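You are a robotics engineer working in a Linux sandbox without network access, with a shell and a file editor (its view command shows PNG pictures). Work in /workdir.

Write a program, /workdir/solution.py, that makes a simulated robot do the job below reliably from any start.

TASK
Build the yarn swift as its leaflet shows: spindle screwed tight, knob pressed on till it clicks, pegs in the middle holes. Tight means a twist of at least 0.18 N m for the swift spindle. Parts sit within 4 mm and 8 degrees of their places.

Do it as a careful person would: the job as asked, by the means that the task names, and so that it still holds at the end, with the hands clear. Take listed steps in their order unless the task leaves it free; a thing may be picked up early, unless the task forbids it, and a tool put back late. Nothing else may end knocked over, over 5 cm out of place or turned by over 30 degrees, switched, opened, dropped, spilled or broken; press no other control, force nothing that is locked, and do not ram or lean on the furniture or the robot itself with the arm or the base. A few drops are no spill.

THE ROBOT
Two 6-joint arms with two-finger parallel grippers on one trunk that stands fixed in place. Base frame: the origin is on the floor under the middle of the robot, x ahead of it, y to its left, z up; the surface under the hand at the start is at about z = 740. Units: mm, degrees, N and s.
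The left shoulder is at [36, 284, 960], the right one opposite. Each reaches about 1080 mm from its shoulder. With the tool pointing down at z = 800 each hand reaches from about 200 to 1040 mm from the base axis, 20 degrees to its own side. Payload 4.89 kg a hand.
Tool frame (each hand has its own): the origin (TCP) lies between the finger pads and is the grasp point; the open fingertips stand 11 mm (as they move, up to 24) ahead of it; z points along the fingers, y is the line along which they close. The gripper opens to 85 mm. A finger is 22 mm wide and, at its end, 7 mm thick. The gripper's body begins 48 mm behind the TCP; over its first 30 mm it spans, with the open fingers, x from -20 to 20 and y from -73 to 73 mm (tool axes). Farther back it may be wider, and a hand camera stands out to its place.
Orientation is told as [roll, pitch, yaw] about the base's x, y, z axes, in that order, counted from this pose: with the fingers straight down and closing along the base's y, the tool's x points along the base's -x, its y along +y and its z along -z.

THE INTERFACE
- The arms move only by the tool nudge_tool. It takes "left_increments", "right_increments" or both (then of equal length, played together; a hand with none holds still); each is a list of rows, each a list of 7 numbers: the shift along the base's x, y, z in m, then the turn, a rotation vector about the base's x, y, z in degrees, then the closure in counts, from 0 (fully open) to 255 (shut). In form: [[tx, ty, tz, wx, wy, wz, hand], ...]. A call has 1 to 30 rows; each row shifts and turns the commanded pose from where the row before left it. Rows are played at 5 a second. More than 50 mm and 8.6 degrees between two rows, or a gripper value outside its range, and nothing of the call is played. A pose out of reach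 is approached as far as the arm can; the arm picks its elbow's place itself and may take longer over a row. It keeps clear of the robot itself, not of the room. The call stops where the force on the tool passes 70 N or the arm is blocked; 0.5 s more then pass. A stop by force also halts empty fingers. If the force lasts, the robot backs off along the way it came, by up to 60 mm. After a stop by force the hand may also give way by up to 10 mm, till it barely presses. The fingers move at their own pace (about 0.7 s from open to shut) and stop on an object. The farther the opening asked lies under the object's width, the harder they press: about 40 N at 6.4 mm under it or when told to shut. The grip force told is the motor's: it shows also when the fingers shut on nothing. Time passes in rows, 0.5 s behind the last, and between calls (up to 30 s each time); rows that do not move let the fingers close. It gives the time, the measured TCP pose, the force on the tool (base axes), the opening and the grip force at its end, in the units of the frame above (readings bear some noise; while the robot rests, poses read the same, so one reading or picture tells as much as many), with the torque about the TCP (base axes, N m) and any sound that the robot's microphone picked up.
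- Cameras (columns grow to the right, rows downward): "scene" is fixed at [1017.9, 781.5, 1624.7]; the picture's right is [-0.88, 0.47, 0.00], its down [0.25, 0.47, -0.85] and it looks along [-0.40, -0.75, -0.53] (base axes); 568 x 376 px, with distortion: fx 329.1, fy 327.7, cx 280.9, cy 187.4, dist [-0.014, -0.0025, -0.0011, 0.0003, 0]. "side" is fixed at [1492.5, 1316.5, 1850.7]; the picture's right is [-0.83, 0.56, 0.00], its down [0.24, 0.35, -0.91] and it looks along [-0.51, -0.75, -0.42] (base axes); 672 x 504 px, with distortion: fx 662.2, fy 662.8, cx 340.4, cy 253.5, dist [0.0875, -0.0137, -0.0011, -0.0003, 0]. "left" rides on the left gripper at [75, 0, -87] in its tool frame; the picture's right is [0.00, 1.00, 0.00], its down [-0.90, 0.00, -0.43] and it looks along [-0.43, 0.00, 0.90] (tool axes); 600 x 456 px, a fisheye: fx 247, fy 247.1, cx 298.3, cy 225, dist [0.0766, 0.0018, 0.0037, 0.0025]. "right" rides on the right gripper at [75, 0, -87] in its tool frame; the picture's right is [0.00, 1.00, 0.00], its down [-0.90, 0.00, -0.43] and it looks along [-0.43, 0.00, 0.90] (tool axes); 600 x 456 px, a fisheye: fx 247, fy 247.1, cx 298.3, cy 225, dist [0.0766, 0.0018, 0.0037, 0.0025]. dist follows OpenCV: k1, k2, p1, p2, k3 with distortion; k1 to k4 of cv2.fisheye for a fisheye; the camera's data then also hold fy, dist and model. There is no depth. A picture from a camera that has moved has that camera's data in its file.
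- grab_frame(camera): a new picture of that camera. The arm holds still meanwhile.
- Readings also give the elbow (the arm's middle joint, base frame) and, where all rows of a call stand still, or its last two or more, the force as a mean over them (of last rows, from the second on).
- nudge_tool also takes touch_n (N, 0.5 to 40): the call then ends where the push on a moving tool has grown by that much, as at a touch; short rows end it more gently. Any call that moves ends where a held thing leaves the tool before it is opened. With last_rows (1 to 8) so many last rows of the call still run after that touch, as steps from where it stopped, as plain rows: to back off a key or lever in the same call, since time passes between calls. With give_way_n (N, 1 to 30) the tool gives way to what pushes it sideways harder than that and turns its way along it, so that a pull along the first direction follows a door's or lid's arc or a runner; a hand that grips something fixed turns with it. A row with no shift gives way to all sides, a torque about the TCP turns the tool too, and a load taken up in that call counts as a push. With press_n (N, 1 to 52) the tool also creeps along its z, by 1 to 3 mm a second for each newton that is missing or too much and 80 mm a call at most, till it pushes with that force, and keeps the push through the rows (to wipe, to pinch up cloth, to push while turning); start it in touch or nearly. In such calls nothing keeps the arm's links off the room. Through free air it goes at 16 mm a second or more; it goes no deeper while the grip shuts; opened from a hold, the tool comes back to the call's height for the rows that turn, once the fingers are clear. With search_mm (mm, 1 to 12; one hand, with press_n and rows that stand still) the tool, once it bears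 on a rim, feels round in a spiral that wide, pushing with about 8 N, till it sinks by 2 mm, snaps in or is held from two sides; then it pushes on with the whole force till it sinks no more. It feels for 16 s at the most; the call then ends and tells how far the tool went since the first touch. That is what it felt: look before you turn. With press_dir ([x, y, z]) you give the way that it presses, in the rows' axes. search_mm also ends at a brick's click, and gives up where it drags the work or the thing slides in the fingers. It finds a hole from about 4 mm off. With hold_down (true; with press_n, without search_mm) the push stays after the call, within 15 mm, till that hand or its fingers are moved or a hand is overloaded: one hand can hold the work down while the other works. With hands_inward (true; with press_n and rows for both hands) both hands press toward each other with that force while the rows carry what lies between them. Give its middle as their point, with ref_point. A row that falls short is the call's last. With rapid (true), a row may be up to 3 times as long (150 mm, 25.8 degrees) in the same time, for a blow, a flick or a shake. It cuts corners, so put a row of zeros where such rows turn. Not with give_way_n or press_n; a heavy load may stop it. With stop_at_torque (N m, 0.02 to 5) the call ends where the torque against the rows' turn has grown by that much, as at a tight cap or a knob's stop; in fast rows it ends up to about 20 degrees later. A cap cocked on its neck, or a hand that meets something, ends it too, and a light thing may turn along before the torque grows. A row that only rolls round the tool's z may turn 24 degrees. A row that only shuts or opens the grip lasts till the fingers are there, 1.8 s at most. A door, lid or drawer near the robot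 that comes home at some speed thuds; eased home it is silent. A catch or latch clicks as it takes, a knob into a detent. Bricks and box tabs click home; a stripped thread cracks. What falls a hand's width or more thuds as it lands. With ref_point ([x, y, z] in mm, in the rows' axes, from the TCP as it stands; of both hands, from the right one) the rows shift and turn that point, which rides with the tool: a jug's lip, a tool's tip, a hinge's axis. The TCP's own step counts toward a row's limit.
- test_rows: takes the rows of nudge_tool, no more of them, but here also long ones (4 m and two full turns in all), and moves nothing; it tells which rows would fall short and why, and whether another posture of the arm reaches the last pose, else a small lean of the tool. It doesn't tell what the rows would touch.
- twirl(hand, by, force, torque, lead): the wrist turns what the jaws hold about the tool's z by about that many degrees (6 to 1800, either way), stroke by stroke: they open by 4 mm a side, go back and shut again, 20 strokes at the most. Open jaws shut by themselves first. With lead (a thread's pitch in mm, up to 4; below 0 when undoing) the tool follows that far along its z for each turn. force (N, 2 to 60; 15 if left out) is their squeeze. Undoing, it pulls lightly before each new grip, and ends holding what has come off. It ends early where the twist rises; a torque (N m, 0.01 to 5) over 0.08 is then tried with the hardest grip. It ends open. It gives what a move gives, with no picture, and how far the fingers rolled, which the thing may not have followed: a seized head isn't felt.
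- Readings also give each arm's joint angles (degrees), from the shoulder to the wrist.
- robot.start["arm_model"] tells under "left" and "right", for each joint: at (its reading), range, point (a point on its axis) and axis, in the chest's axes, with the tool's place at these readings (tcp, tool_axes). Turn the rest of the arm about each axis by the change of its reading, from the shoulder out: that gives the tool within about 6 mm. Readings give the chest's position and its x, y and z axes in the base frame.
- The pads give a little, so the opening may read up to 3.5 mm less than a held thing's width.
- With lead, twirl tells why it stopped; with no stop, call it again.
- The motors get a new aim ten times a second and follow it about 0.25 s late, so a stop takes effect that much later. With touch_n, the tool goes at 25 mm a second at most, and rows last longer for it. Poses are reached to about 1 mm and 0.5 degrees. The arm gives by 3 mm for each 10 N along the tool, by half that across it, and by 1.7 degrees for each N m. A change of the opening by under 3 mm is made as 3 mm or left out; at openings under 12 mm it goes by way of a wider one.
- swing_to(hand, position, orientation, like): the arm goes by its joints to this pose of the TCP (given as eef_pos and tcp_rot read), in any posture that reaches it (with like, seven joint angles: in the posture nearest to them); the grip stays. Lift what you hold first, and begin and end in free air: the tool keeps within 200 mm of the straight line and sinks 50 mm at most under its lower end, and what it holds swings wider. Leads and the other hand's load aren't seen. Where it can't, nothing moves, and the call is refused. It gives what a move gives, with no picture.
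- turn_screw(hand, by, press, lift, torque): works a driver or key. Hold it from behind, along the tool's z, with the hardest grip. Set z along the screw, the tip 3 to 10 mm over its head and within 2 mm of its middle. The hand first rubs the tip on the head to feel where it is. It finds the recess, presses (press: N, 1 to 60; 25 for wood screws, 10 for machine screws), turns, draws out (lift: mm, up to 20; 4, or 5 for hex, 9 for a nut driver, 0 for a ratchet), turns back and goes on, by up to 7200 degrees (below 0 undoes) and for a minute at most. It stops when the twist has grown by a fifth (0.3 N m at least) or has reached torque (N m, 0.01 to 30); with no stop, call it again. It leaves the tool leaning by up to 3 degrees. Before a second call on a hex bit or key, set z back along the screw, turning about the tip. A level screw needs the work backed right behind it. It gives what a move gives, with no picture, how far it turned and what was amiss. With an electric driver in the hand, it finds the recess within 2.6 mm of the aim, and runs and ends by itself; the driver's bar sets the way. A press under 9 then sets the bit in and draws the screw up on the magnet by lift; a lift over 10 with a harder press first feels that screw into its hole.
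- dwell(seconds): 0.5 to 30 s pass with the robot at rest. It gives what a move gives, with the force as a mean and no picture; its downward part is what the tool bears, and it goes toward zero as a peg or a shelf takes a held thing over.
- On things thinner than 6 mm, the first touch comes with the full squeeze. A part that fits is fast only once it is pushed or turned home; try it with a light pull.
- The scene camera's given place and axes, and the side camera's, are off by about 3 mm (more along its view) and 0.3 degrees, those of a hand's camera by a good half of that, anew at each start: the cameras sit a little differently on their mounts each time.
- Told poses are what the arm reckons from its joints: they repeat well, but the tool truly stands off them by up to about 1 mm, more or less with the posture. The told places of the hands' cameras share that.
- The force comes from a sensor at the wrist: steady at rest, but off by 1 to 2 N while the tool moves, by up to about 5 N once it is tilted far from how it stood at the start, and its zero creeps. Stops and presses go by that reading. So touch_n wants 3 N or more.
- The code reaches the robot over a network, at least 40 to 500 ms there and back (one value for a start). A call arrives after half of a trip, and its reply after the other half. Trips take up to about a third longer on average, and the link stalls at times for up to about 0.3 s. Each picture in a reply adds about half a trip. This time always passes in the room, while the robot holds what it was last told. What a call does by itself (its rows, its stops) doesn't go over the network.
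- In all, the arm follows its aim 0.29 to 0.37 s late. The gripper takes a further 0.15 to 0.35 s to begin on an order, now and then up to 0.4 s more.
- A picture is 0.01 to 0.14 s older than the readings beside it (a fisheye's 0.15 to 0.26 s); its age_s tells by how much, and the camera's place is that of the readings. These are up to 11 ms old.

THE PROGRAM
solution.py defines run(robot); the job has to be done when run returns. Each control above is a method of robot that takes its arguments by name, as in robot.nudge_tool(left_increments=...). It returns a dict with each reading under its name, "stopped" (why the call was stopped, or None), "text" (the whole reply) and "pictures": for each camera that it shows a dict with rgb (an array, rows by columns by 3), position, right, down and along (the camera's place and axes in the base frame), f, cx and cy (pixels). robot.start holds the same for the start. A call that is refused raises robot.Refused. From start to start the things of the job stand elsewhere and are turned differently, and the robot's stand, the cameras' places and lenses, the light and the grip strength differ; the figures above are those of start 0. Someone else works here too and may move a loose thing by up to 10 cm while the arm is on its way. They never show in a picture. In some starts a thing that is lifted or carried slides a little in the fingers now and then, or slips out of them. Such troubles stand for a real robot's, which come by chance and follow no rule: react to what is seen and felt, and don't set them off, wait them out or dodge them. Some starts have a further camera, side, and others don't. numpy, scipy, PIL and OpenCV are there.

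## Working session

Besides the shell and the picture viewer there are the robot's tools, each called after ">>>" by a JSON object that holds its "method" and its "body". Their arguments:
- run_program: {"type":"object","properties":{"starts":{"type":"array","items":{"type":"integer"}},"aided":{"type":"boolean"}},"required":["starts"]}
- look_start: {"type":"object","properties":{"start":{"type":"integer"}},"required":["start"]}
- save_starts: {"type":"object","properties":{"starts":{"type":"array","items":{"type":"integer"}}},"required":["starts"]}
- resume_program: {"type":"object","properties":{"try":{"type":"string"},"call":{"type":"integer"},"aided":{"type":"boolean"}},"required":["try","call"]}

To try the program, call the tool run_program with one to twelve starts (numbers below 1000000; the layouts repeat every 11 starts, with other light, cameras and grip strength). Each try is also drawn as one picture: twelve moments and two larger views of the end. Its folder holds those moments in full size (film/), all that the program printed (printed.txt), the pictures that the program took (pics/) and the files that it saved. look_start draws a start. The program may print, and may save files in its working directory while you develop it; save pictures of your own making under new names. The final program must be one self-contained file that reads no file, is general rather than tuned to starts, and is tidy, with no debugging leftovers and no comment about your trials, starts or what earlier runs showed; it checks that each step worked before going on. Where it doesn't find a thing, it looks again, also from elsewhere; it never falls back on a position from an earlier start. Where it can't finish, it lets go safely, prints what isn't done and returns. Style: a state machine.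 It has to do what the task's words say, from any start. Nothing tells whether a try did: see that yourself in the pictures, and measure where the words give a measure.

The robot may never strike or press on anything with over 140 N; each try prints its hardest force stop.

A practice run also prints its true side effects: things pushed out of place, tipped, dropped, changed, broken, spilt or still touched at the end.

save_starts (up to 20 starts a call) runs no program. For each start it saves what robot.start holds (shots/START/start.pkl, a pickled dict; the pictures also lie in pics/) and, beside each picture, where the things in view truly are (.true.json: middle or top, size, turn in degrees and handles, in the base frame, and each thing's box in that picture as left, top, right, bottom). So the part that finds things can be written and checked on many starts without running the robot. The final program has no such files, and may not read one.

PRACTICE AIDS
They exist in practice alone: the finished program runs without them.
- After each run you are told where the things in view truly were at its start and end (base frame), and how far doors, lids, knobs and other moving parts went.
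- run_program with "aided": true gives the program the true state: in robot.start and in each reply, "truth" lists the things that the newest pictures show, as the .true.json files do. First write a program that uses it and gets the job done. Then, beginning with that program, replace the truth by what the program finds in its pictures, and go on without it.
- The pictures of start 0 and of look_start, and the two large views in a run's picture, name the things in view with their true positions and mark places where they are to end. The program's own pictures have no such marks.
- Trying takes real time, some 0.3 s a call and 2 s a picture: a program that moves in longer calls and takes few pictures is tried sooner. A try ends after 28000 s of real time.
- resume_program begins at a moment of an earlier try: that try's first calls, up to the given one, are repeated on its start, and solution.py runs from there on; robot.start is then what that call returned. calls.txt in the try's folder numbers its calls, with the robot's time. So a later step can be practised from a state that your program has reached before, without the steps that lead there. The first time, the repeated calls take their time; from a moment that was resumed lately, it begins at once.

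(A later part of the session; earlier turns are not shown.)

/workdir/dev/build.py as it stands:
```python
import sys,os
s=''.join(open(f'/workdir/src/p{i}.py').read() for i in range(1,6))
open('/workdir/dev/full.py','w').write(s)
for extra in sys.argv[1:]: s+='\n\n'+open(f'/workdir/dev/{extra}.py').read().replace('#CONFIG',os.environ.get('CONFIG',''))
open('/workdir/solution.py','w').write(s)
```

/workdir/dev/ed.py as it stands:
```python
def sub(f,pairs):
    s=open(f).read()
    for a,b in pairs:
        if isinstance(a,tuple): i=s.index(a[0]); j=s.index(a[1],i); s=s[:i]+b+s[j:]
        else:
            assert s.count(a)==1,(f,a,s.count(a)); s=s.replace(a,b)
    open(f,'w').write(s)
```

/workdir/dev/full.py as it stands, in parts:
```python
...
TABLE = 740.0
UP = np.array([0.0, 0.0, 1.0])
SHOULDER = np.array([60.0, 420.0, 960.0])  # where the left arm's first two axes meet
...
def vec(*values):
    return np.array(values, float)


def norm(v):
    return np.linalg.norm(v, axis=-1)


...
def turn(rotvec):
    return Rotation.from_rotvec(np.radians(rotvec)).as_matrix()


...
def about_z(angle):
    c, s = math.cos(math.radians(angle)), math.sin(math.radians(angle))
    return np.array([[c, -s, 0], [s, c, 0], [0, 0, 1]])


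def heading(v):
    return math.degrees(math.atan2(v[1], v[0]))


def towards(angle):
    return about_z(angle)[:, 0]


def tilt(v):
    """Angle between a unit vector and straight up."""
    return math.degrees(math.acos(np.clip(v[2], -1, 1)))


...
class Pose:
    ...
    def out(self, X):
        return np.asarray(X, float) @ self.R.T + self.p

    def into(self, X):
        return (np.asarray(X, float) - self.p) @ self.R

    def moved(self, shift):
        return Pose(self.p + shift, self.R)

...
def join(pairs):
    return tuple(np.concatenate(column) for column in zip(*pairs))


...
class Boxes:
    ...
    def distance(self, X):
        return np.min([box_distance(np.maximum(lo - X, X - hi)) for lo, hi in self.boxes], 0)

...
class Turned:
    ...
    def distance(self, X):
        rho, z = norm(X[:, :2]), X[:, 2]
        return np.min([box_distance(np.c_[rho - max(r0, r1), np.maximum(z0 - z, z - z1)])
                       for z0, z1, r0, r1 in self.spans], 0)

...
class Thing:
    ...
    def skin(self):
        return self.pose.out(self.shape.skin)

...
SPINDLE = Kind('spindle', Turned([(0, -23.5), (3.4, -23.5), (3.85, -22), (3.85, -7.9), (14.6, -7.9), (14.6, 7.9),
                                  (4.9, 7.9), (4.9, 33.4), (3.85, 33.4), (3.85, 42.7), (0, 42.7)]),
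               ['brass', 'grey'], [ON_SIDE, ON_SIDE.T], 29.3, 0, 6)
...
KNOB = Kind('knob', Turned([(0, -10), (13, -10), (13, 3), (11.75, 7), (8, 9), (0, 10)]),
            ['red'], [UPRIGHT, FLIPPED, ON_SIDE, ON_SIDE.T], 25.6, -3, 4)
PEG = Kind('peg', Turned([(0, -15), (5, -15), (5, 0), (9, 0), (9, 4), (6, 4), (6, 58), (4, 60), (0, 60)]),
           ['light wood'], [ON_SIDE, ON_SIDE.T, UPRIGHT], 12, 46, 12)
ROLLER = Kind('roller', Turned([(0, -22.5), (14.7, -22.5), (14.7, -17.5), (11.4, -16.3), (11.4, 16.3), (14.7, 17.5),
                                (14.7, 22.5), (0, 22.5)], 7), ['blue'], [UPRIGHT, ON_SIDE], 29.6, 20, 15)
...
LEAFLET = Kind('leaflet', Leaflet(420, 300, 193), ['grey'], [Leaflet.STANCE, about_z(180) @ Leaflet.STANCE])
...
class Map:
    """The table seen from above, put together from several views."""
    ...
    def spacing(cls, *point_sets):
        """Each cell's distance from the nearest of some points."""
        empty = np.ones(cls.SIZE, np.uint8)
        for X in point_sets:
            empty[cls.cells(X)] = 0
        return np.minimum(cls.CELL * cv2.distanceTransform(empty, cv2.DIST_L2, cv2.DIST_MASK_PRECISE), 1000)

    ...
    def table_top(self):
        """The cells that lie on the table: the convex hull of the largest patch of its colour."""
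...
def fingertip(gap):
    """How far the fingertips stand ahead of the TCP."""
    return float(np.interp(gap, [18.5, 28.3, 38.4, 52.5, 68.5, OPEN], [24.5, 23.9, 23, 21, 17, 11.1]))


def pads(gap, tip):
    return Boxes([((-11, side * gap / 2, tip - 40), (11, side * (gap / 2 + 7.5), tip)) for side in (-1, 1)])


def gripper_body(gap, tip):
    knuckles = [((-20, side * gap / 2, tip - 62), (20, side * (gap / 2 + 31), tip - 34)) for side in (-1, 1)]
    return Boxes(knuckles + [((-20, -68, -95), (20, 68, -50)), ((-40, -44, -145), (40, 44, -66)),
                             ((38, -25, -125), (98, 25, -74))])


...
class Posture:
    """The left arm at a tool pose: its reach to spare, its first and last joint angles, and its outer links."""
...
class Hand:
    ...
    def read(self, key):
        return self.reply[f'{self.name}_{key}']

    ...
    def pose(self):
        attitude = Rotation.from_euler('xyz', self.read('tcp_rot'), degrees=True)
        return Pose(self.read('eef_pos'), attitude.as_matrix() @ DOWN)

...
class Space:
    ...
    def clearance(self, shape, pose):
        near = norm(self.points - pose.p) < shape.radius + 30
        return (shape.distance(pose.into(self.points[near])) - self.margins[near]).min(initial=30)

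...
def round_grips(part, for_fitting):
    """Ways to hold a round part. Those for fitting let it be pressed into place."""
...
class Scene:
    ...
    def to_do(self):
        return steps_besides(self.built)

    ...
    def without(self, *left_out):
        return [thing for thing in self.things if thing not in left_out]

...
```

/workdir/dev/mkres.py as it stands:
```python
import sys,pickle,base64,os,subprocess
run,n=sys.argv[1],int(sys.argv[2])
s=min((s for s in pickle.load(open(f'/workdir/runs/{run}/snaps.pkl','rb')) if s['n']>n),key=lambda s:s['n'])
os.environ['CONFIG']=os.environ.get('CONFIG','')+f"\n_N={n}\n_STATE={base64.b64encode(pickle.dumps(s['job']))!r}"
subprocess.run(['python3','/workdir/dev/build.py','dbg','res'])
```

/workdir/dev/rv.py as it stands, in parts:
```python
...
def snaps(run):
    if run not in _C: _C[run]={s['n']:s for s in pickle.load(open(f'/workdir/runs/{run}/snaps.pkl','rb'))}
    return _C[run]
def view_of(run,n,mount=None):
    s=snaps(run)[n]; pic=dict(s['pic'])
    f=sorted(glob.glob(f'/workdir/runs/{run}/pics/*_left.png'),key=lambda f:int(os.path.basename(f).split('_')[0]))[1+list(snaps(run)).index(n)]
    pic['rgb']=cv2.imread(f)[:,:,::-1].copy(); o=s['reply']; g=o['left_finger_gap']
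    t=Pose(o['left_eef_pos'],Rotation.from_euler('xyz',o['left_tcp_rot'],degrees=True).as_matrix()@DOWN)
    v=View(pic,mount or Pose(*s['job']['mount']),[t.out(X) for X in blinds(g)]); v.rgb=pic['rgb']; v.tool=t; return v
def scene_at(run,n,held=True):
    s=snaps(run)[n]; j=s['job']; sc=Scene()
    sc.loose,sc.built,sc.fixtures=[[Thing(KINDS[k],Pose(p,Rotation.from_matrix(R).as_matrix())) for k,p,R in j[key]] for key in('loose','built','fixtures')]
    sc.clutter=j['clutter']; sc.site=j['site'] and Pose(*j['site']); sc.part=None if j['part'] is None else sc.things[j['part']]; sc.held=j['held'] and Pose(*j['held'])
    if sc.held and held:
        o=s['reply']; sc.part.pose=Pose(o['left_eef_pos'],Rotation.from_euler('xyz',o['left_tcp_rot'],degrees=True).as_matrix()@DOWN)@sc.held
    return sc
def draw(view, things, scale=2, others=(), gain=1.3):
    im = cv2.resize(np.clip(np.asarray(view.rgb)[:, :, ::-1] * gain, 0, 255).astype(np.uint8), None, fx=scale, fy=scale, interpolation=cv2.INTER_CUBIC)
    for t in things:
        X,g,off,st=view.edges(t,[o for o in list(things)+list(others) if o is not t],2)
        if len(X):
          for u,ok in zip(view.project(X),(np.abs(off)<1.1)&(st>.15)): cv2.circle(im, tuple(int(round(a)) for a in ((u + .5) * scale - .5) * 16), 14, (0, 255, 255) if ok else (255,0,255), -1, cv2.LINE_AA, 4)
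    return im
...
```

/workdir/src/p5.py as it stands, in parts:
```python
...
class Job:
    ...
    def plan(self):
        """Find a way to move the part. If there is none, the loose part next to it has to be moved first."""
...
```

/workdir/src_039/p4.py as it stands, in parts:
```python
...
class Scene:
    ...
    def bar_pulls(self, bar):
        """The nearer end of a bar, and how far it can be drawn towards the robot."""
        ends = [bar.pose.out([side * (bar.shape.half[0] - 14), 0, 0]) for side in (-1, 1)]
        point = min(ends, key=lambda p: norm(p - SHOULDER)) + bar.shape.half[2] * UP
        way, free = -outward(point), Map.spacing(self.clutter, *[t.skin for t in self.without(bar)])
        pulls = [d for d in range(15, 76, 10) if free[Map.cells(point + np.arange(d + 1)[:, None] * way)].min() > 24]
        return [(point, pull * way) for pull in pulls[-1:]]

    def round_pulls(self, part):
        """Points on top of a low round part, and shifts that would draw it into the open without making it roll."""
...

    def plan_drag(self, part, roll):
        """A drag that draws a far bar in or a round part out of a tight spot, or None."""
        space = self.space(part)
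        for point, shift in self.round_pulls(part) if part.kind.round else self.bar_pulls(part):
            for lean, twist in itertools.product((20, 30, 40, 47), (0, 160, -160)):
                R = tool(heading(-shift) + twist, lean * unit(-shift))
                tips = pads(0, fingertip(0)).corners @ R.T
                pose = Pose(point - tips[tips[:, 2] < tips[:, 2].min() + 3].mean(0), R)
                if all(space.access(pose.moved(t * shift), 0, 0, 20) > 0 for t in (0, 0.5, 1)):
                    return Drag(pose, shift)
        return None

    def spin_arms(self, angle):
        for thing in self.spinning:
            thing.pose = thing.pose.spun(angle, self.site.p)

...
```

View /workdir/runs/046_start170/film.png

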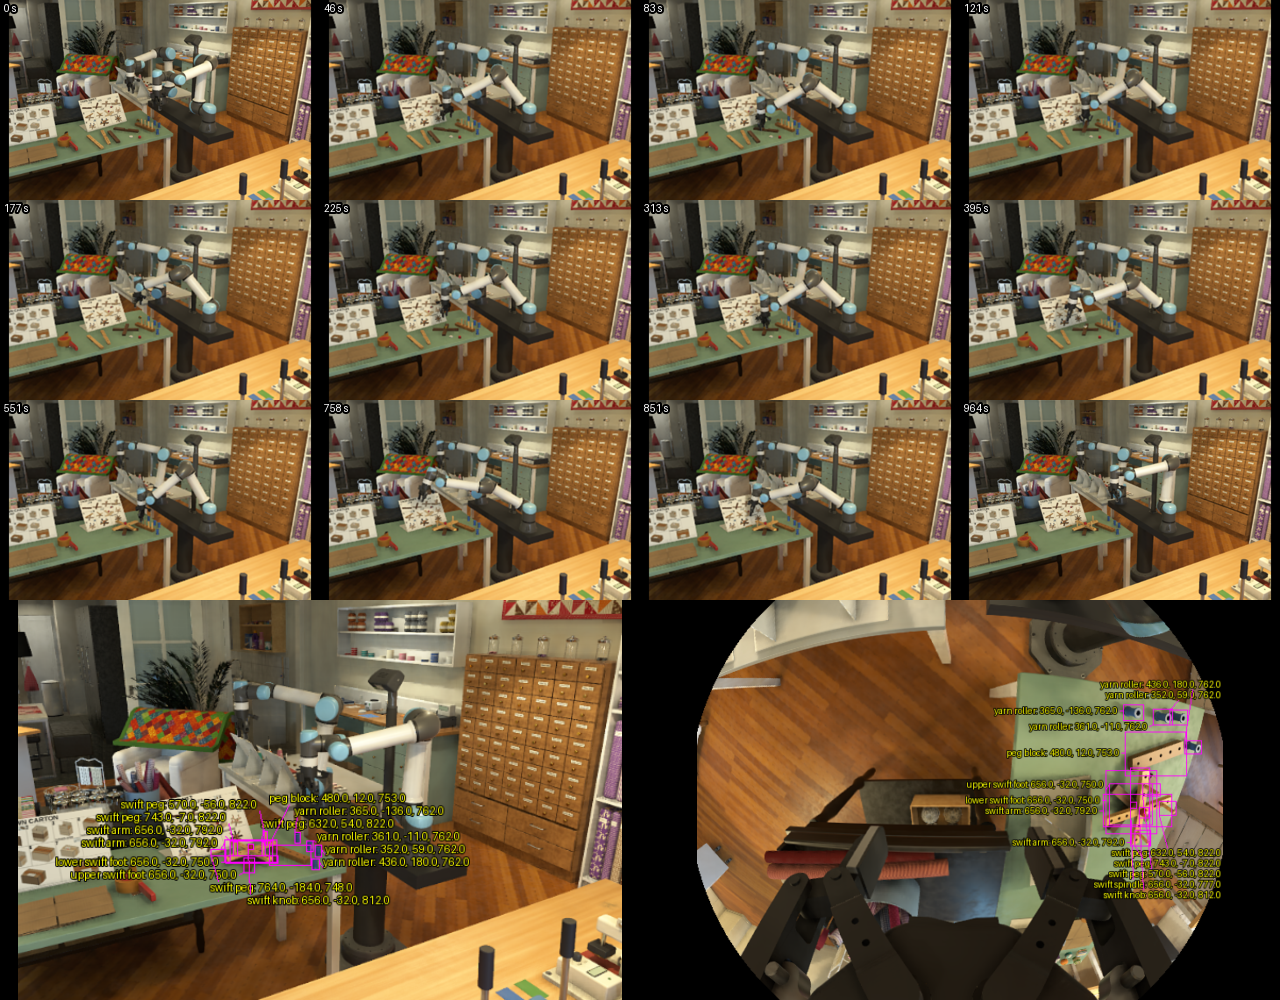

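```bash
cd /workdir; sed -n 405,440p runs/046_start170/log.txt | grep -v "swift " | cut -c1-330; cat dev/rv.py | head -50; sed -n 175,203p src/p1.py
```

```text
      refit roller [ 680.1 -120.1  826.5] d [0. 0. 0.] w [0. 0. 0.] shown 4.0 col 0.00 bare 0.15 edges 0.17 votes -318 BAD err [315.1  15.9  64.5] ttilt 0
      refit peg [ 680.1 -120.1  800. ] d [0. 0. 0.] w [0. 0. 0.] shown 3.0 col 0.50 bare 0.12 edges 0.21 votes -192 BAD err [110.  -64.1   0.5] ttilt 0
      refit roller [631.5  53.2 826.5] d [0. 0. 0.] w [0. 0. 0.] shown 4.8 col 0.00 bare 0.11 edges 0.25 votes -292 BAD err [ 195.5 -126.8   64.5] ttilt 0
      refit roller [569.1 -57.2 826.5] d [0. 0. 0.] w [0. 0. 0.] shown 3.2 col 0.00 bare 0.06 edges 0.22 votes -207 BAD err [208.1 -46.2  64.5] ttilt 0
      refit roller [742.5  -8.8 826.5] d [0. 0. 0.] w [0. 0. 0.] shown 4.0 col 0.00 bare 0.16 edges 0.27 votes -248 BAD err [ 306.5 -188.8   64.5] ttilt 0
      recount ['peg', 'peg', 'peg']
      detect: missing [] clutter 550 [('leaflet', [769.0, -194.0, 740.0], 28), ('peg block', [480.0, 11.0, 754.0], 0), ('roller', [350.0, 57.0, 763.0], 0), ('roller', [434.0, 179.0, 763.0], 0), ('peg', [741.0, -187.0, 748.0], 93), ('roller', [361.0, -13.0, 763.0], 0), ('roller', [364.0, -138.0, 763.0], 0)]
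#457 t=729.3 choose peg
#457 t=729.3 examine peg
      refit peg [ 741.5 -187.1  748.6] d [0.  0.2 0.2] w [ 0.1 -0.7  0.8] shown 1.0 col 0.80 bare 0.00 edges 0.69 votes 92  err [-0.2 -0.9 -0.2] ttilt 93
      refit peg [ 741.5 -187.1  748.6] d [ 0. -0. -0.] w [ 0. -0.  0.] shown 1.0 col 0.80 bare 0.00 edges 0.70 votes 94  err [-0.1 -0.9 -0.3] ttilt 93
#460 t=742.4 plan peg
   SETBACK #460 in plan: there is no way to take the peg
#460 t=742.4 recover 
#460 t=742.4 survey 
      refit peg [ 680.4 -119.4  800. ] d [0. 0. 0.] w [0. 0. 0.] shown 2.2 col 0.54 bare 0.20 edges 0.27 votes -92 BAD err [110.5 -63.4   0.5] ttilt 0
      refit peg [ 680.4 -119.4  800. ] d [0. 0. 0.] w [0. 0. 0.] shown 2.2 col 0.55 bare 0.20 edges 0.27 votes -93 BAD err [110.4 -63.3   0.5] ttilt 0
      known [('peg', np.int64(113)), ('peg', np.int64(108)), ('peg', np.int64(143))]
      refit roller [ 680.4 -119.4  826.5] d [0. 0. 0.] w [0. 0. 0.] shown 3.0 col 0.00 bare 0.26 edges 0.20 votes -213 BAD err [315.4  16.6  64.5] ttilt 0
      refit peg [ 680.4 -119.4  800. ] d [0. 0. 0.] w [0. 0. 0.] shown 2.2 col 0.55 bare 0.21 edges 0.25 votes -97 BAD err [110.3 -63.4   0.5] ttilt 0
      refit roller [631.6  53.9 826.5] d [0. 0. 0.] w [0. 0. 0.] shown 3.0 col 0.00 bare 0.06 edges 0.22 votes -163 BAD err [ 195.6 -126.1   64.5] ttilt 0
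      refit roller [569.3 -57.  826.5] d [0. 0. 0.] w [0. 0. 0.] shown 4.0 col 0.00 bare 0.07 edges 0.25 votes -206 BAD err [208.3 -46.   64.5] ttilt 0
      refit roller [742.6  -8.5 826.5] d [0. 0. 0.] w [0. 0. 0.] shown 3.1 col 0.00 bare 0.09 edges 0.30 votes -140 BAD err [ 306.6 -188.5   64.5] ttilt 0
      recount ['peg', 'peg', 'peg']
      detect: missing [] clutter 626 [('leaflet', [770.0, -195.0, 741.0], 28), ('peg block', [480.0, 11.0, 753.0], 0), ('roller', [434.0, 179.0, 763.0], 0), ('peg', [742.0, -187.0, 750.0], 93), ('roller', [361.0, -12.0, 763.0], 0), ('roller', [365.0, -137.0, 763.0], 0), ('roller', [351.0, 58.0, 763.0], 0)]
#478 t=763.6 choose 
#478 t=763.6 examine peg
      refit peg [ 741.3 -186.8  748.8] d [-0.4  0.4 -0.7] w [-0.1  0.6  0.4] shown 1.0 col 0.74 bare 0.00 edges 0.91 votes 104  err [-0.4 -0.7 -0.3] ttilt 93
      refit peg [ 741.3 -186.8  748.8] d [0. 0. 0.] w [-0.  0. -0.] shown 1.0 col 0.74 bare 0.00 edges 0.92 votes 106  err [-0.4 -0.7 -0.3] ttilt 93
#481 t=777.7 plan peg
   SETBACK #481 in plan: there is no way to take the peg
#481 t=777.7 recover 
#481 t=777.7 survey 
import sys,pickle,time,os,glob
sys.path.insert(0,'/workdir/dev'); import mont
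exec(open('/workdir/dev/full.py').read())
np.set_printoptions(precision=1,suppress=True,linewidth=200)
KINDS={k.name:k for k in set(STEPS)|{BLOCK,LEAFLET}}
_C={}
def snaps(run):
    if run not in _C: _C[run]={s['n']:s for s in pickle.load(open(f'/workdir/runs/{run}/snaps.pkl','rb'))}
    return _C[run]
def view_of(run,n,mount=None):
    s=snaps(run)[n]; pic=dict(s['pic'])
    f=sorted(glob.glob(f'/workdir/runs/{run}/pics/*_left.png'),key=lambda f:int(os.path.basename(f).split('_')[0]))[1+list(snaps(run)).index(n)]
    pic['rgb']=cv2.imread(f)[:,:,::-1].copy(); o=s['reply']; g=o['left_finger_gap']
    t=Pose(o['left_eef_pos'],Rotation.from_euler('xyz',o['left_tcp_rot'],degrees=True).as_matrix()@DOWN)
    v=View(pic,mount or Pose(*s['job']['mount']),[t.out(X) for X in blinds(g)]); v.rgb=pic['rgb']; v.tool=t; return v
def scene_at(run,n,held=True):
    s=snaps(run)[n]; j=s['job']; sc=Scene()
    sc.loose,sc.built,sc.fixtures=[[Thing(KINDS[k],Pose(p,Rotation.from_matrix(R).as_matrix())) for k,p,R in j[key]] for key in('loose','built','fixtures')]
    sc.clutter=j['clutter']; sc.site=j['site'] and Pose(*j['site']); sc.part=None if j['part'] is None else sc.things[j['part']]; sc.held=j['held'] and Pose(*j['held'])
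    if sc.held and held:
        o=s['reply']; sc.part.pose=Pose(o['left_eef_pos'],Rotation.from_euler('xyz',o['left_tcp_rot'],degrees=True).as_matrix()@DOWN)@sc.held
    return sc
def draw(view, things, scale=2, others=(), gain=1.3):
    im = cv2.resize(np.clip(np.asarray(view.rgb)[:, :, ::-1] * gain, 0, 255).astype(np.uint8), None, fx=scale, fy=scale, interpolation=cv2.INTER_CUBIC)
    for t in things:
        X,g,off,st=view.edges(t,[o for o in list(things)+list(others) if o is not t],2)
        if len(X):
          for u,ok in zip(view.project(X),(np.abs(off)<1.1)&(st>.15)): cv2.circle(im, tuple(int(round(a)) for a in ((u + .5) * scale - .5) * 16), 14, (0, 255, 255) if ok else (255,0,255), -1, cv2.LINE_AA, 4)
    return im
def crop(view,things,scale=3,half=(110,70),others=(),gain=1.3):
    u=view.project(things[0].pose.p); im=draw(view,things,scale,others,gain)
    return cv2.getRectSubPix(im,(2*half[0]*scale,2*half[1]*scale),tuple(float(a) for a in u*scale))
PAL=dict(table=(60,160,60),blue=(255,0,0),red=(0,0,255),grey=(230,230,230),brass=(0,255,255),black=(40,40,40)); PAL['light wood']=(120,190,240); PAL['dark wood']=(30,60,130)
def labels(v):
    im=sum(v.shares[k][...,None]*np.array(c) for k,c in PAL.items())+(1-sum(v.shares.values()))[...,None]*np.array((255,0,255))
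    im[~v.usable]*=.4
    return im.astype(np.uint8)
def ev(e): return {k:round(float(v),2) for k,v in vars(e).items()}
        side = [(-l, -h), (l, -h)] + top
        pieces = []
        for (x0, z0), (x1, z1) in zip(side, side[1:] + side[:1]):
            pieces += [line((x0, y, z0), (x1, y, z1), 5) for y in (-w, w)] + [line((x0, -w, z0), (x0, w, z0), w / 8)]
        pieces += [ring(x, 0, z, bore, 16) for x in holes for z in (-h, 0 if abs(x) < n else h)]
        self.creases = join(pieces)
        points = np.concatenate([lattice(lo, hi, 9) for lo, hi in self.boxes])
        self.skin = points[self.distance(points) > -0.1]
        self.core = lattice((6 - l, 6 - w, 0), (l - 6, w - 6, 0), w * 0.6)

    def edges(self, eye):
        return self.creases


class Leaflet(Boxes):
    """A card that leans back from the front edge of its foot; its origin is the middle of that edge."""
    STANCE = turn([-28, 0, 0])

    def __init__(self, width, height, depth):
        w = width / 2
        super().__init__([((-w, 0, 0), (w, 1, height))])
        rim = [(-w, 0, 0), (w, 0, 0), (w, 0, height), (-w, 0, height)]
        self.creases = join([line(a, b, 8) for a, b in zip(rim, rim[1:] + rim[:1])])
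        foot = lattice((-w, -4, 1), (w, depth - 4, 1), 12) @ self.STANCE
        self.skin = np.r_[lattice((-w, 0, 0), (w, 0, height), 12), foot]
        self.core = lattice((10 - w, 0, 10), (w - 10, 0, height - 10), 20)

    def edges(self, eye):
        return self.creases
```

```bash
cd /workdir; export OMP_NUM_THREADS=1; cat > /tmp/q170.py <<'EOF'
exec(open('/workdir/dev/rv.py').read())
run='046_start170'
S=snaps(run); n=min(k for k in S if k>460)
sc=scene_at(run,n)
n0=max(k for k in S if k<=460); s0=scene_at(run,n0); peg=s0.part; print(n0,peg.kind.name,peg.pose.p,peg.pose.R[:,2])
lf=s0.fixtures[0]; print('leaflet',lf.pose.p,lf.pose.R, 'peg in leaflet', Pose(lf.pose.p,about_z(heading(lf.pose.R[:,0]))).into(peg.pose.out([[0,0,-15],[0,0,60]])))
v=view_of(run,n0); cv2.imwrite('/tmp/m.png',draw(v,[peg,lf],2))
space=s0.space(peg)
for g in round_grips(peg,False):
    print(round(g.cost,1),g.width,g.pose.p,g.pose.R[:,2].round(2),g.pose.R[:,0].round(2),round(Posture(g.pose).spare),round(space.clearance(pads(g.width+8,fingertip(g.width)),g.pose),1),round(space.clearance(gripper_body(g.width+8,fingertip(g.width)),g.pose),1)) if abs(g.pose.R[2,2])>.99 else None
EOF
python3 /tmp/q170.py
```

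```text
460 peg [ 741.4 -187.3  748.5] [ 1.   0.1 -0.1]
leaflet [ 768.7 -193.9  740.4] [[-1.   0.2  0.1]
 [-0.2 -0.9 -0.5]
 [-0.  -0.5  0.9]] peg in leaflet [[ 40.6 -12.6   8.9]
 [-34.   -6.    4.7]]
0 12 [ 787.2 -183.3  766.4] [ 0.  0. -1.] [1.  0.1 0. ] -20 -9.0 -16.1
0 12 [ 787.2 -183.3  766.4] [ 0.  0. -1.] [-1.  -0.1  0. ] -20 -9.0 -16.1
8.5 18.0 [ 739.5 -187.4  766.4] [ 0.  0. -1.] [-1.  -0.1  0. ] 14 -9.3 -14.8
13.0 18.0 [ 739.5 -187.4  769.6] [ 0.  0. -1.] [-1.  -0.1  0. ] 14 -9.3 -11.9
8.5 18.0 [ 739.5 -187.4  766.4] [ 0.  0. -1.] [1.  0.1 0. ] 14 -9.3 -14.8
13.0 18.0 [ 739.5 -187.4  769.6] [ 0.  0. -1.] [1.  0.1 0. ] 14 -9.3 -11.9
9.8 18.0 [ 748.4 -186.7  766.4] [ 0.  0. -1.] [-1.  -0.1  0. ] 8 -9.1 -14.8
14.2 18.0 [ 748.4 -186.7  769.1] [ 0.  0. -1.] [-1.  -0.1  0. ] 8 -9.1 -13.0
9.8 18.0 [ 748.4 -186.7  766.4] [ 0.  0. -1.] [1.  0.1 0. ] 8 -9.1 -14.8
14.2 18.0 [ 748.4 -186.7  769.1] [ 0.  0. -1.] [1.  0.1 0. ] 8 -9.1 -13.0
14.2 12.0 [ 766.3 -185.1  766.4] [ 0.  0. -1.] [-1.  -0.1  0. ] -5 -8.9 -14.8
18.8 12.0 [ 766.3 -185.1  768.1] [ 0.  0. -1.] [-1.  -0.1  0. ] -5 -8.9 -14.0
14.2 12.0 [ 766.3 -185.1  766.4] [ 0.  0. -1.] [1.  0.1 0. ] -5 -8.9 -14.8
18.8 12.0 [ 766.3 -185.1  768.1] [ 0.  0. -1.] [1.  0.1 0. ] -5 -8.9 -14.0
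16.5 12.0 [ 775.3 -184.3  766.4] [ 0.  0. -1.] [-1.  -0.1  0. ] -11 -9.5 -15.1
21.0 12.0 [ 775.3 -184.3  767.6] [ 0.  0. -1.] [-1.  -0.1  0. ] -11 -9.5 -15.1
16.5 12.0 [ 775.3 -184.3  766.4] [ 0.  0. -1.] [1.  0.1 0. ] -11 -9.5 -15.1
21.0 12.0 [ 775.3 -184.3  767.6] [ 0.  0. -1.] [1.  0.1 0. ] -11 -9.5 -15.1
18.8 12.0 [ 784.2 -183.6  766.4] [ 0.  0. -1.] [-1.  -0.1  0. ] -18 -9.0 -16.1
23.2 12.0 [ 784.2 -183.6  767. ] [ 0.  0. -1.] [-1.  -0.1  0. ] -18 -9.0 -16.1
18.8 12.0 [ 784.2 -183.6  766.4] [ 0.  0. -1.] [1.  0.1 0. ] -18 -9.0 -16.1
23.2 12.0 [ 784.2 -183.6  767. ] [ 0.  0. -1.] [1.  0.1 0. ] -18 -9.0 -16.1
21.0 12.0 [ 793.2 -182.8  766.4] [ 0.  0. -1.] [-1.  -0.1  0. ] -24 -9.0 -17.0
25.5 12.0 [ 793.2 -182.8  766.5] [ 0.  0. -1.] [-1.  -0.1  0. ] -24 -9.0 -17.0
21.0 12.0 [ 793.2 -182.8  766.4] [ 0.  0. -1.] [1.  0.1 0. ] -24 -9.0 -17.0
25.5 12.0 [ 793.2 -182.8  766.5] [ 0.  0. -1.] [1.  0.1 0. ] -24 -9.0 -17.0
10.0 75.0 [ 763.8 -185.3  756.6] [ 0.  0. -1.] [ 0.1 -1.   0. ] -3 -6.2 -27.4
14.5 75.0 [ 763.8 -185.3  758.4] [ 0.  0. -1.] [ 0.1 -1.   0. ] -3 -6.2 -27.4
10.0 75.0 [ 763.8 -185.3  756.6] [ 0.  0. -1.] [-0.1  1.   0. ] -3 -6.2 -2.3
14.5 75.0 [ 763.8 -185.3  758.4] [ 0.  0. -1.] [-0.1  1.   0. ] -3 -6.2 -0.5
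```

View /tmp/m.png

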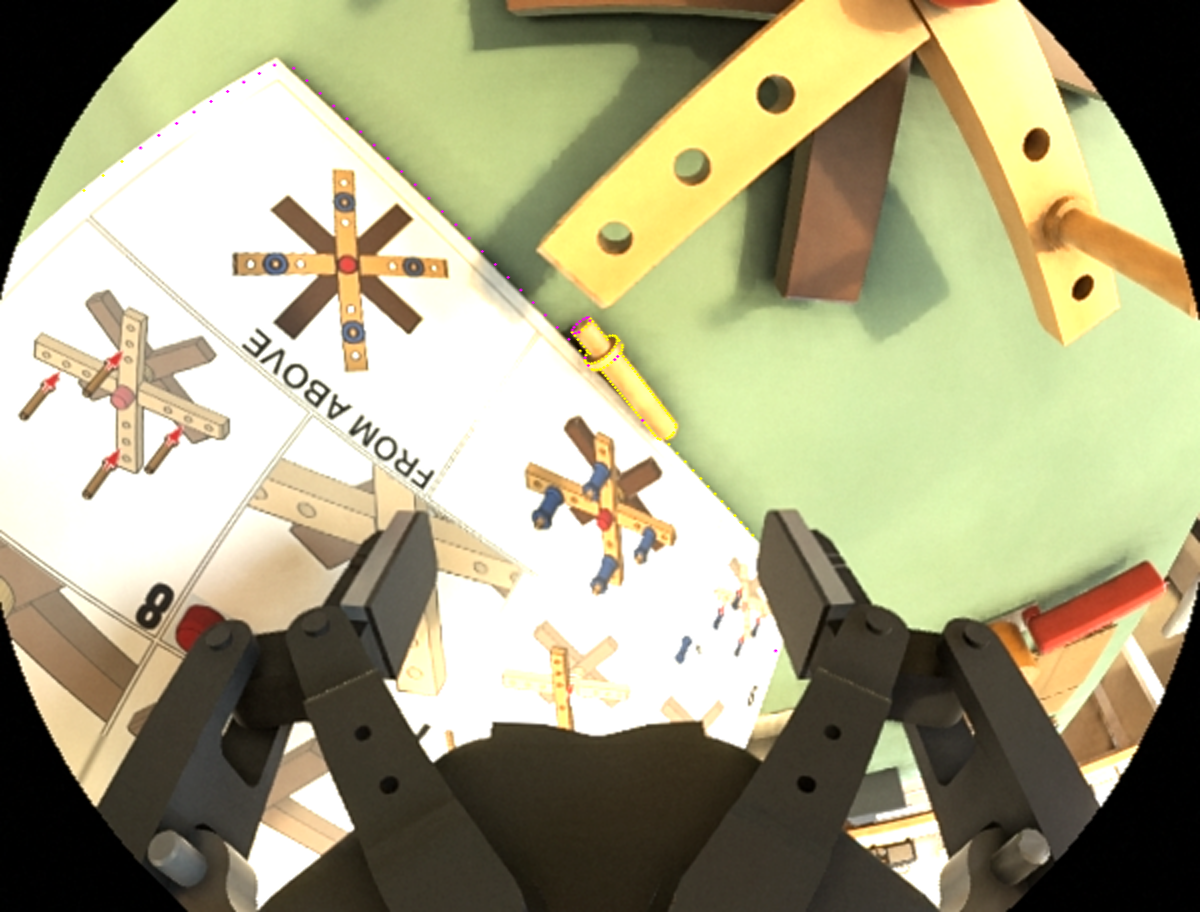

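```bash
cd /workdir; export OMP_NUM_THREADS=1; cat > /tmp/qleaf.py <<'EOF'
exec(open('/workdir/dev/rv.py').read())
import collections as C
def rest(kind, way):
    best=None
    for t in np.arange(-25,25.1,0.5):
        R=about_z(way)@turn([0,90+t,0]); z=-(kind.shape.skin@R.T)[:,2].min()+ (R@vec(0,0,{'peg':20,'spindle':2}.get(kind.name,0)))[2]
        if best is None or z<best[0]-1e-6: best=(z,R)
    return best[1]
runs=sys.argv[1:]
tot=C.Counter()
for run in runs:
    S=snaps(run); first=[k for k in S if S[k]['state']=='survey'][:6]
    views=[view_of(run,k) for k in first]; top=Map(views).table_top(); inland=Map.spacing(Map.XY[~top])-Map.spacing(Map.XY[top])
    for kind in (ROLLER,PEG,KNOB,SPINDLE):
        n=[k for k in S if S[k]['state']=='examine' and scene_at(run,k).part is not None and scene_at(run,k).part.kind is kind and scene_at(run,k).to_do[:1]==[kind]][0]
        out=[]
        for x in (-150,-50,50,150):
            for ang in (0,170):
                sc=scene_at(run,n); sc.inland=inland; part=sc.part
                lf=[t for t in sc.fixtures if t.kind is LEAFLET][0]; L=Pose([*lf.pose.p[:2],TABLE],about_z(heading(lf.pose.R[:,0])))
                R=rest(kind,L.yaw+ang); z=-(kind.shape.skin@R.T)[:,2].min()
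                for y in np.arange(-40,0,0.5):
                    part.pose=Pose(L.out([x,y,z]),R)
                    if lf.distance(part.skin).min()<1.5: break
                if min(t.distance(part.skin).min() for t in sc.without(part,lf))<1: continue
                m=sc.plan(part,0); r=type(m).__name__[0]+('f' if isinstance(m,Move) and m.step else '')
                out.append(f'{r}{norm((part.pose.p-SHOULDER)[:2]):.0f}'); tot[kind.name,r]+=1
        print(run,kind.name,' '.join(out),flush=True)
print(sorted(tot.items()))
EOF
python3 dev/build.py >/dev/null; (timeout 560 python3 /tmp/qleaf.py 046_start171 046_start172 > /tmp/ql1.txt 2>&1 &) ; timeout 560 python3 /tmp/qleaf.py 046_start173 038_start153 > /tmp/ql2.txt 2>&1; sleep 15; cat /tmp/ql1.txt /tmp/ql2.txt
```

```text
046_start171 roller N998 N995 N936 N934 N882 N879 N836 N833
046_start171 peg N1000 N994 N939 N932 N885 N878 N839 N832
046_start171 knob N998 N998 N937 N937 N882 N882 N837 N837
046_start171 spindle N998 N997 N937 N936 N882 N881 N836 N835
046_start172 roller N1023 N1020 N961 N958 N906 N903 N859 N856
046_start172 peg N1026 N1019 N964 N957 N909 N902 N862 N855
046_start172 knob N1024 N1023 N962 N961 N907 N906 N860 N860
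046_start172 spindle N1023 N1022 N961 N960 N906 N905 N859 N858
[(('knob', 'N'), 16), (('peg', 'N'), 16), (('roller', 'N'), 16), (('spindle', 'N'), 16)]
046_start173 roller N1011 N1009 N930 N928 N852 N850 N779 N777
046_start173 peg N1013 N1009 N931 N927 N854 N848 N781 N775
046_start173 knob N1012 N1012 N930 N930 N852 N852 N779 N779
046_start173 spindle N1011 N930 N929 N852 N851 N779 N779
038_start153 roller N1029 N1027 N955 N952 N886 N883 N823 N819
038_start153 peg N1032 N1026 N957 N952 N888 N882 N825 N818
038_start153 knob N1030 N1030 N956 N956 N887 N886 N824 N823
038_start153 spindle N1030 N1029 N955 N954 N886 N885 N823 N822
[(('knob', 'N'), 16), (('peg', 'N'), 16), (('roller', 'N'), 16), (('spindle', 'N'), 15)]
```

```bash
cd /workdir; export OMP_NUM_THREADS=1; cat > /tmp/e3.py <<'EOF'
exec(open('dev/ed.py').read())
sub('src/p4.py',[
('''    def plan_drag(self, part, roll):
        """A drag that draws a far bar in or a round part out of a tight spot, or None."""
        space = self.space(part)
        for point, shift in self.round_pulls(part) if part.kind.round else self.bar_pulls(part):
''','''    def rolling_pulls(self, part):
        """Strokes of a fingertip's face that roll a lying part a little way off what it lies against."""
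        space, axis, (radii, levels) = self.space(part), part.pose.R[:, 2], part.shape.profile.T
        point = part.pose.out([0, 0, levels[radii == radii.max()].mean()]) + (radii.max() - 6) * UP
        ways = [towards(heading(axis) + angle) for angle in (90, -90) if abs(axis[2]) < 0.7]
        return [(point + 15 * way, 18 * way) for way in ways
                if space.clearance(part.shape, part.pose.moved(9 * way)) > space.clearance(part.shape, part.pose) + 3]

    def plan_drag(self, part, roll):
        """A drag that draws a far bar in or a round part out of a tight spot, or None."""
        space = self.space(part)
        pulls = self.round_pulls(part) + self.rolling_pulls(part) if part.kind.round else self.bar_pulls(part)
        for point, shift in pulls:
'''),
])
s=open('/tmp/qleaf.py').read()
s=s.replace("""                m=sc.plan(part,0); r=type(m).__name__[0]+('f' if isinstance(m,Move) and m.step else '')
                out.append(f'{r}{norm((part.pose.p-SHOULDER)[:2]):.0f}'); tot[kind.name,r]+=1""",
"""                r=''; d=norm((part.pose.p-SHOULDER)[:2])
                for it in range(8):
                    m=sc.plan(part,0)
                    if isinstance(m,Drag):
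                        rolled=norm(m.shift)<19; r+=('r' if rolled else 'd')+str(round(tilt(-m.pose.R[:,2])/10)); part.pose=part.pose.moved(m.shift*(0.5 if rolled else 0.9))
                    elif isinstance(m,Turning): r+='T'; sc.spin_arms(m.angle)
                    else:
                        r+='N' if m is None else 'F' if m.step else 'S'; break
                out.append(f'{d:.0f}:{r}'); tot[kind.name,r[-1]]+=1""").replace("for ang in (0,170):","for ang in ((0,) if x in(-150,50) else (170,)):")
open('/tmp/qleaf.py','w').write(s)
EOF
python3 /tmp/e3.py; python3 dev/build.py; (timeout 560 python3 /tmp/qleaf.py 046_start171 046_start172 > /tmp/ql1.txt 2>&1 &) ; timeout 560 python3 /tmp/qleaf.py 046_start173 038_start153 > /tmp/ql2.txt 2>&1; sleep 15; cat /tmp/ql1.txt /tmp/ql2.txt
```

```text
046_start171 roller 998:r3S 934:Tr2S 882:r2S 833:N
046_start171 peg 1000:r3r2r2r2S 932:Tr2r2d2S 885:N 832:r2d2d2S
046_start171 knob 998:r3S 937:Tr2S 882:r2S 837:r2S
046_start171 spindle 998:r3S 936:r2r2S 882:r2S 835:r2d2S
046_start172 roller 1023:r4r3d4S 958:r2S 906:r2S 856:N
046_start172 peg 1026:r4r3r3d3d2d2S 957:r2d2d2S 909:r2r2S 855:N
046_start172 knob 1024:r4S 961:r2S 907:r2S 860:N
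046_start172 spindle 1023:r4S 960:r2r2S 906:r2S 858:N
[(('knob', 'N'), 1), (('knob', 'S'), 7), (('peg', 'N'), 2), (('peg', 'S'), 6), (('roller', 'N'), 2), (('roller', 'S'), 6), (('spindle', 'N'), 1), (('spindle', 'S'), 7)]
046_start173 roller 1011:r5r4d3S 928:r2S 852:r2S 777:N
046_start173 peg 1013:r5r4r4d2d2S 927:r2r2d2S 854:r2r2S 775:r2d2d2S
046_start173 knob 1012:r5r5d3S 930:r2S 852:r2S 779:r2S
046_start173 spindle 1011:N 929:r2r2S 852:r2S 779:r2N
038_start153 roller 1029:N 952:N 886:r2S 819:r2S
038_start153 peg 1032:r5r5r4r4S 952:N 888:r2r2S 818:r2d2d2S
038_start153 knob 1030:N 956:r2S 887:r2S 823:r2S
038_start153 spindle 1030:r5r5S 954:r2r2S 886:r2S 822:r2d2S
[(('knob', 'N'), 1), (('knob', 'S'), 7), (('peg', 'N'), 1), (('peg', 'S'), 7), (('roller', 'N'), 3), (('roller', 'S'), 5), (('spindle', 'N'), 2), (('spindle', 'S'), 6)]
```

```bash
cd /workdir; cat dev/res.py; python3 dev/mkres.py 046_start170 457; sed -n 455,462p runs/046_start170/calls.txt
```

```text
# ---- development: take up an earlier try
def run(robot):
    global _J
    import base64
    j = pickle.loads(base64.b64decode(_STATE)); K = {k.name: k for k in set(STEPS) | {BLOCK, LEAFLET}}
    p = _Proxy(robot); p.n = _N; _J = p.job = job = Job(p); sc = job.scene
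    sc.loose, sc.built, sc.fixtures = [[Thing(K[k], Pose(q, Rotation.from_matrix(R).as_matrix())) for k, q, R in j[key]] for key in ('loose', 'built', 'fixtures')]
    sc.clutter, sc.site = j['clutter'], Pose(*j['site']); job.hand.mount = Pose(*j['mount']); job.calibrated = True
    job.twists, job.screwed, job.hand.sounds, job.progress = j['twists'], j['screwed'], ['snap'], len(sc.built)
    job.hand.closure = 255.0 if job.hand.gap < 80 else 0.0
    job.park = job.survey
    try:
        job.run()
    except Exception:
        log(traceback.format_exc()); raise
    log('END', p.last['t'], p.n)
455 728.4 s nudge_tool
456 729.3 s nudge_tool
457 729.4 s grab_frame
458 741.5 s nudge_tool
459 742.4 s nudge_tool
460 742.5 s grab_frame
461 746.5 s nudge_tool
462 747.4 s nudge_tool
```

>>> {"method": "resume_program", "body": {"try": "046_start170", "call": 457, "aided": true}}

```text
start 170: the program ran to its end; ended at 1451 s after 428 calls; force stops 0; side effects: none; picture: runs/047_start170/film.png
truly, at the start (base frame, mm): lower swift foot middle [656.0, -21.0, 750.0], turned 135.0 degrees; upper swift foot middle [805.0, 60.0, 750.0], turned 90.0 degrees; bearing washer middle [668.0, 119.0, 744.0], turned 142.0 degrees; swift arm middle [870.0, 26.0, 748.0], turned -95.0 degrees; swift arm middle [976.0, 72.0, 748.0], turned -82.0 degrees; swift peg middle [449.0, 102.0, 788.0], turned -160.0 degrees; yarn roller middle [352.0, 59.0, 762.0], turned -107.0 degrees; swift peg middle [464.0, 59.0, 788.0], turned -160.0 degrees; yarn roller middle [361.0, -11.0, 762.0], turned -160.0 degrees; swift peg middle [479.0, 17.0, 788.0], turned -160.0 degrees; yarn roller middle [365.0, -136.0, 762.0], turned -23.0 degrees; swift peg middle [494.0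, -25.0, 788.0], turned -160.0 degrees; yarn roller middle [436.0, 180.0, 762.0], turned 40.0 degrees; swift spindle middle [472.0, -157.0, 755.0], turned 153.0 degrees; swift knob middle [609.0, 174.0, 750.0], turned -99.0 degrees; peg block middle [480.0, 12.0, 753.0], turned -160.0 degrees
truly, at the end (base frame, mm): lower swift foot middle [656.0, -32.0, 750.0], turned 150.0 degrees; upper swift foot middle [656.0, -32.0, 750.0], turned 60.0 degrees; bearing washer middle [656.0, -32.0, 780.0], turned 127.0 degrees; swift arm middle [656.0, -32.0, 792.0], turned -75.0 degrees; swift arm middle [656.0, -32.0, 792.0], turned -164.0 degrees; swift peg middle [632.0, 54.0, 822.0], turned -160.0 degrees; yarn roller middle [570.0, -59.0, 826.0], turned -74.0 degrees; swift peg middle [742.0, -6.0, 822.0], turned -158.0 degrees; yarn roller middle [741.0, -7.0, 826.0], turned -121.0 degrees; swift peg middle [680.0, -119.0, 822.0], turned -89.0 degrees; yarn roller middle [680.0, -119.0, 826.0], turned 13.0 degrees; swift peg middle [570.0, -58.0, 822.0], turned -162.0 degrees; yarn roller middle [632.0, 54.0, 826.0], turned 62.0 degrees; swift spindle middle [656.0, -32.0, 777.0], turned -32.0 degrees; swift knob middle [656.0, -32.0, 812.0], turned -114.0 degrees; peg block middle [480.0, 12.0, 753.0], turned -160.0 degrees
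The yarn swift is built.
```

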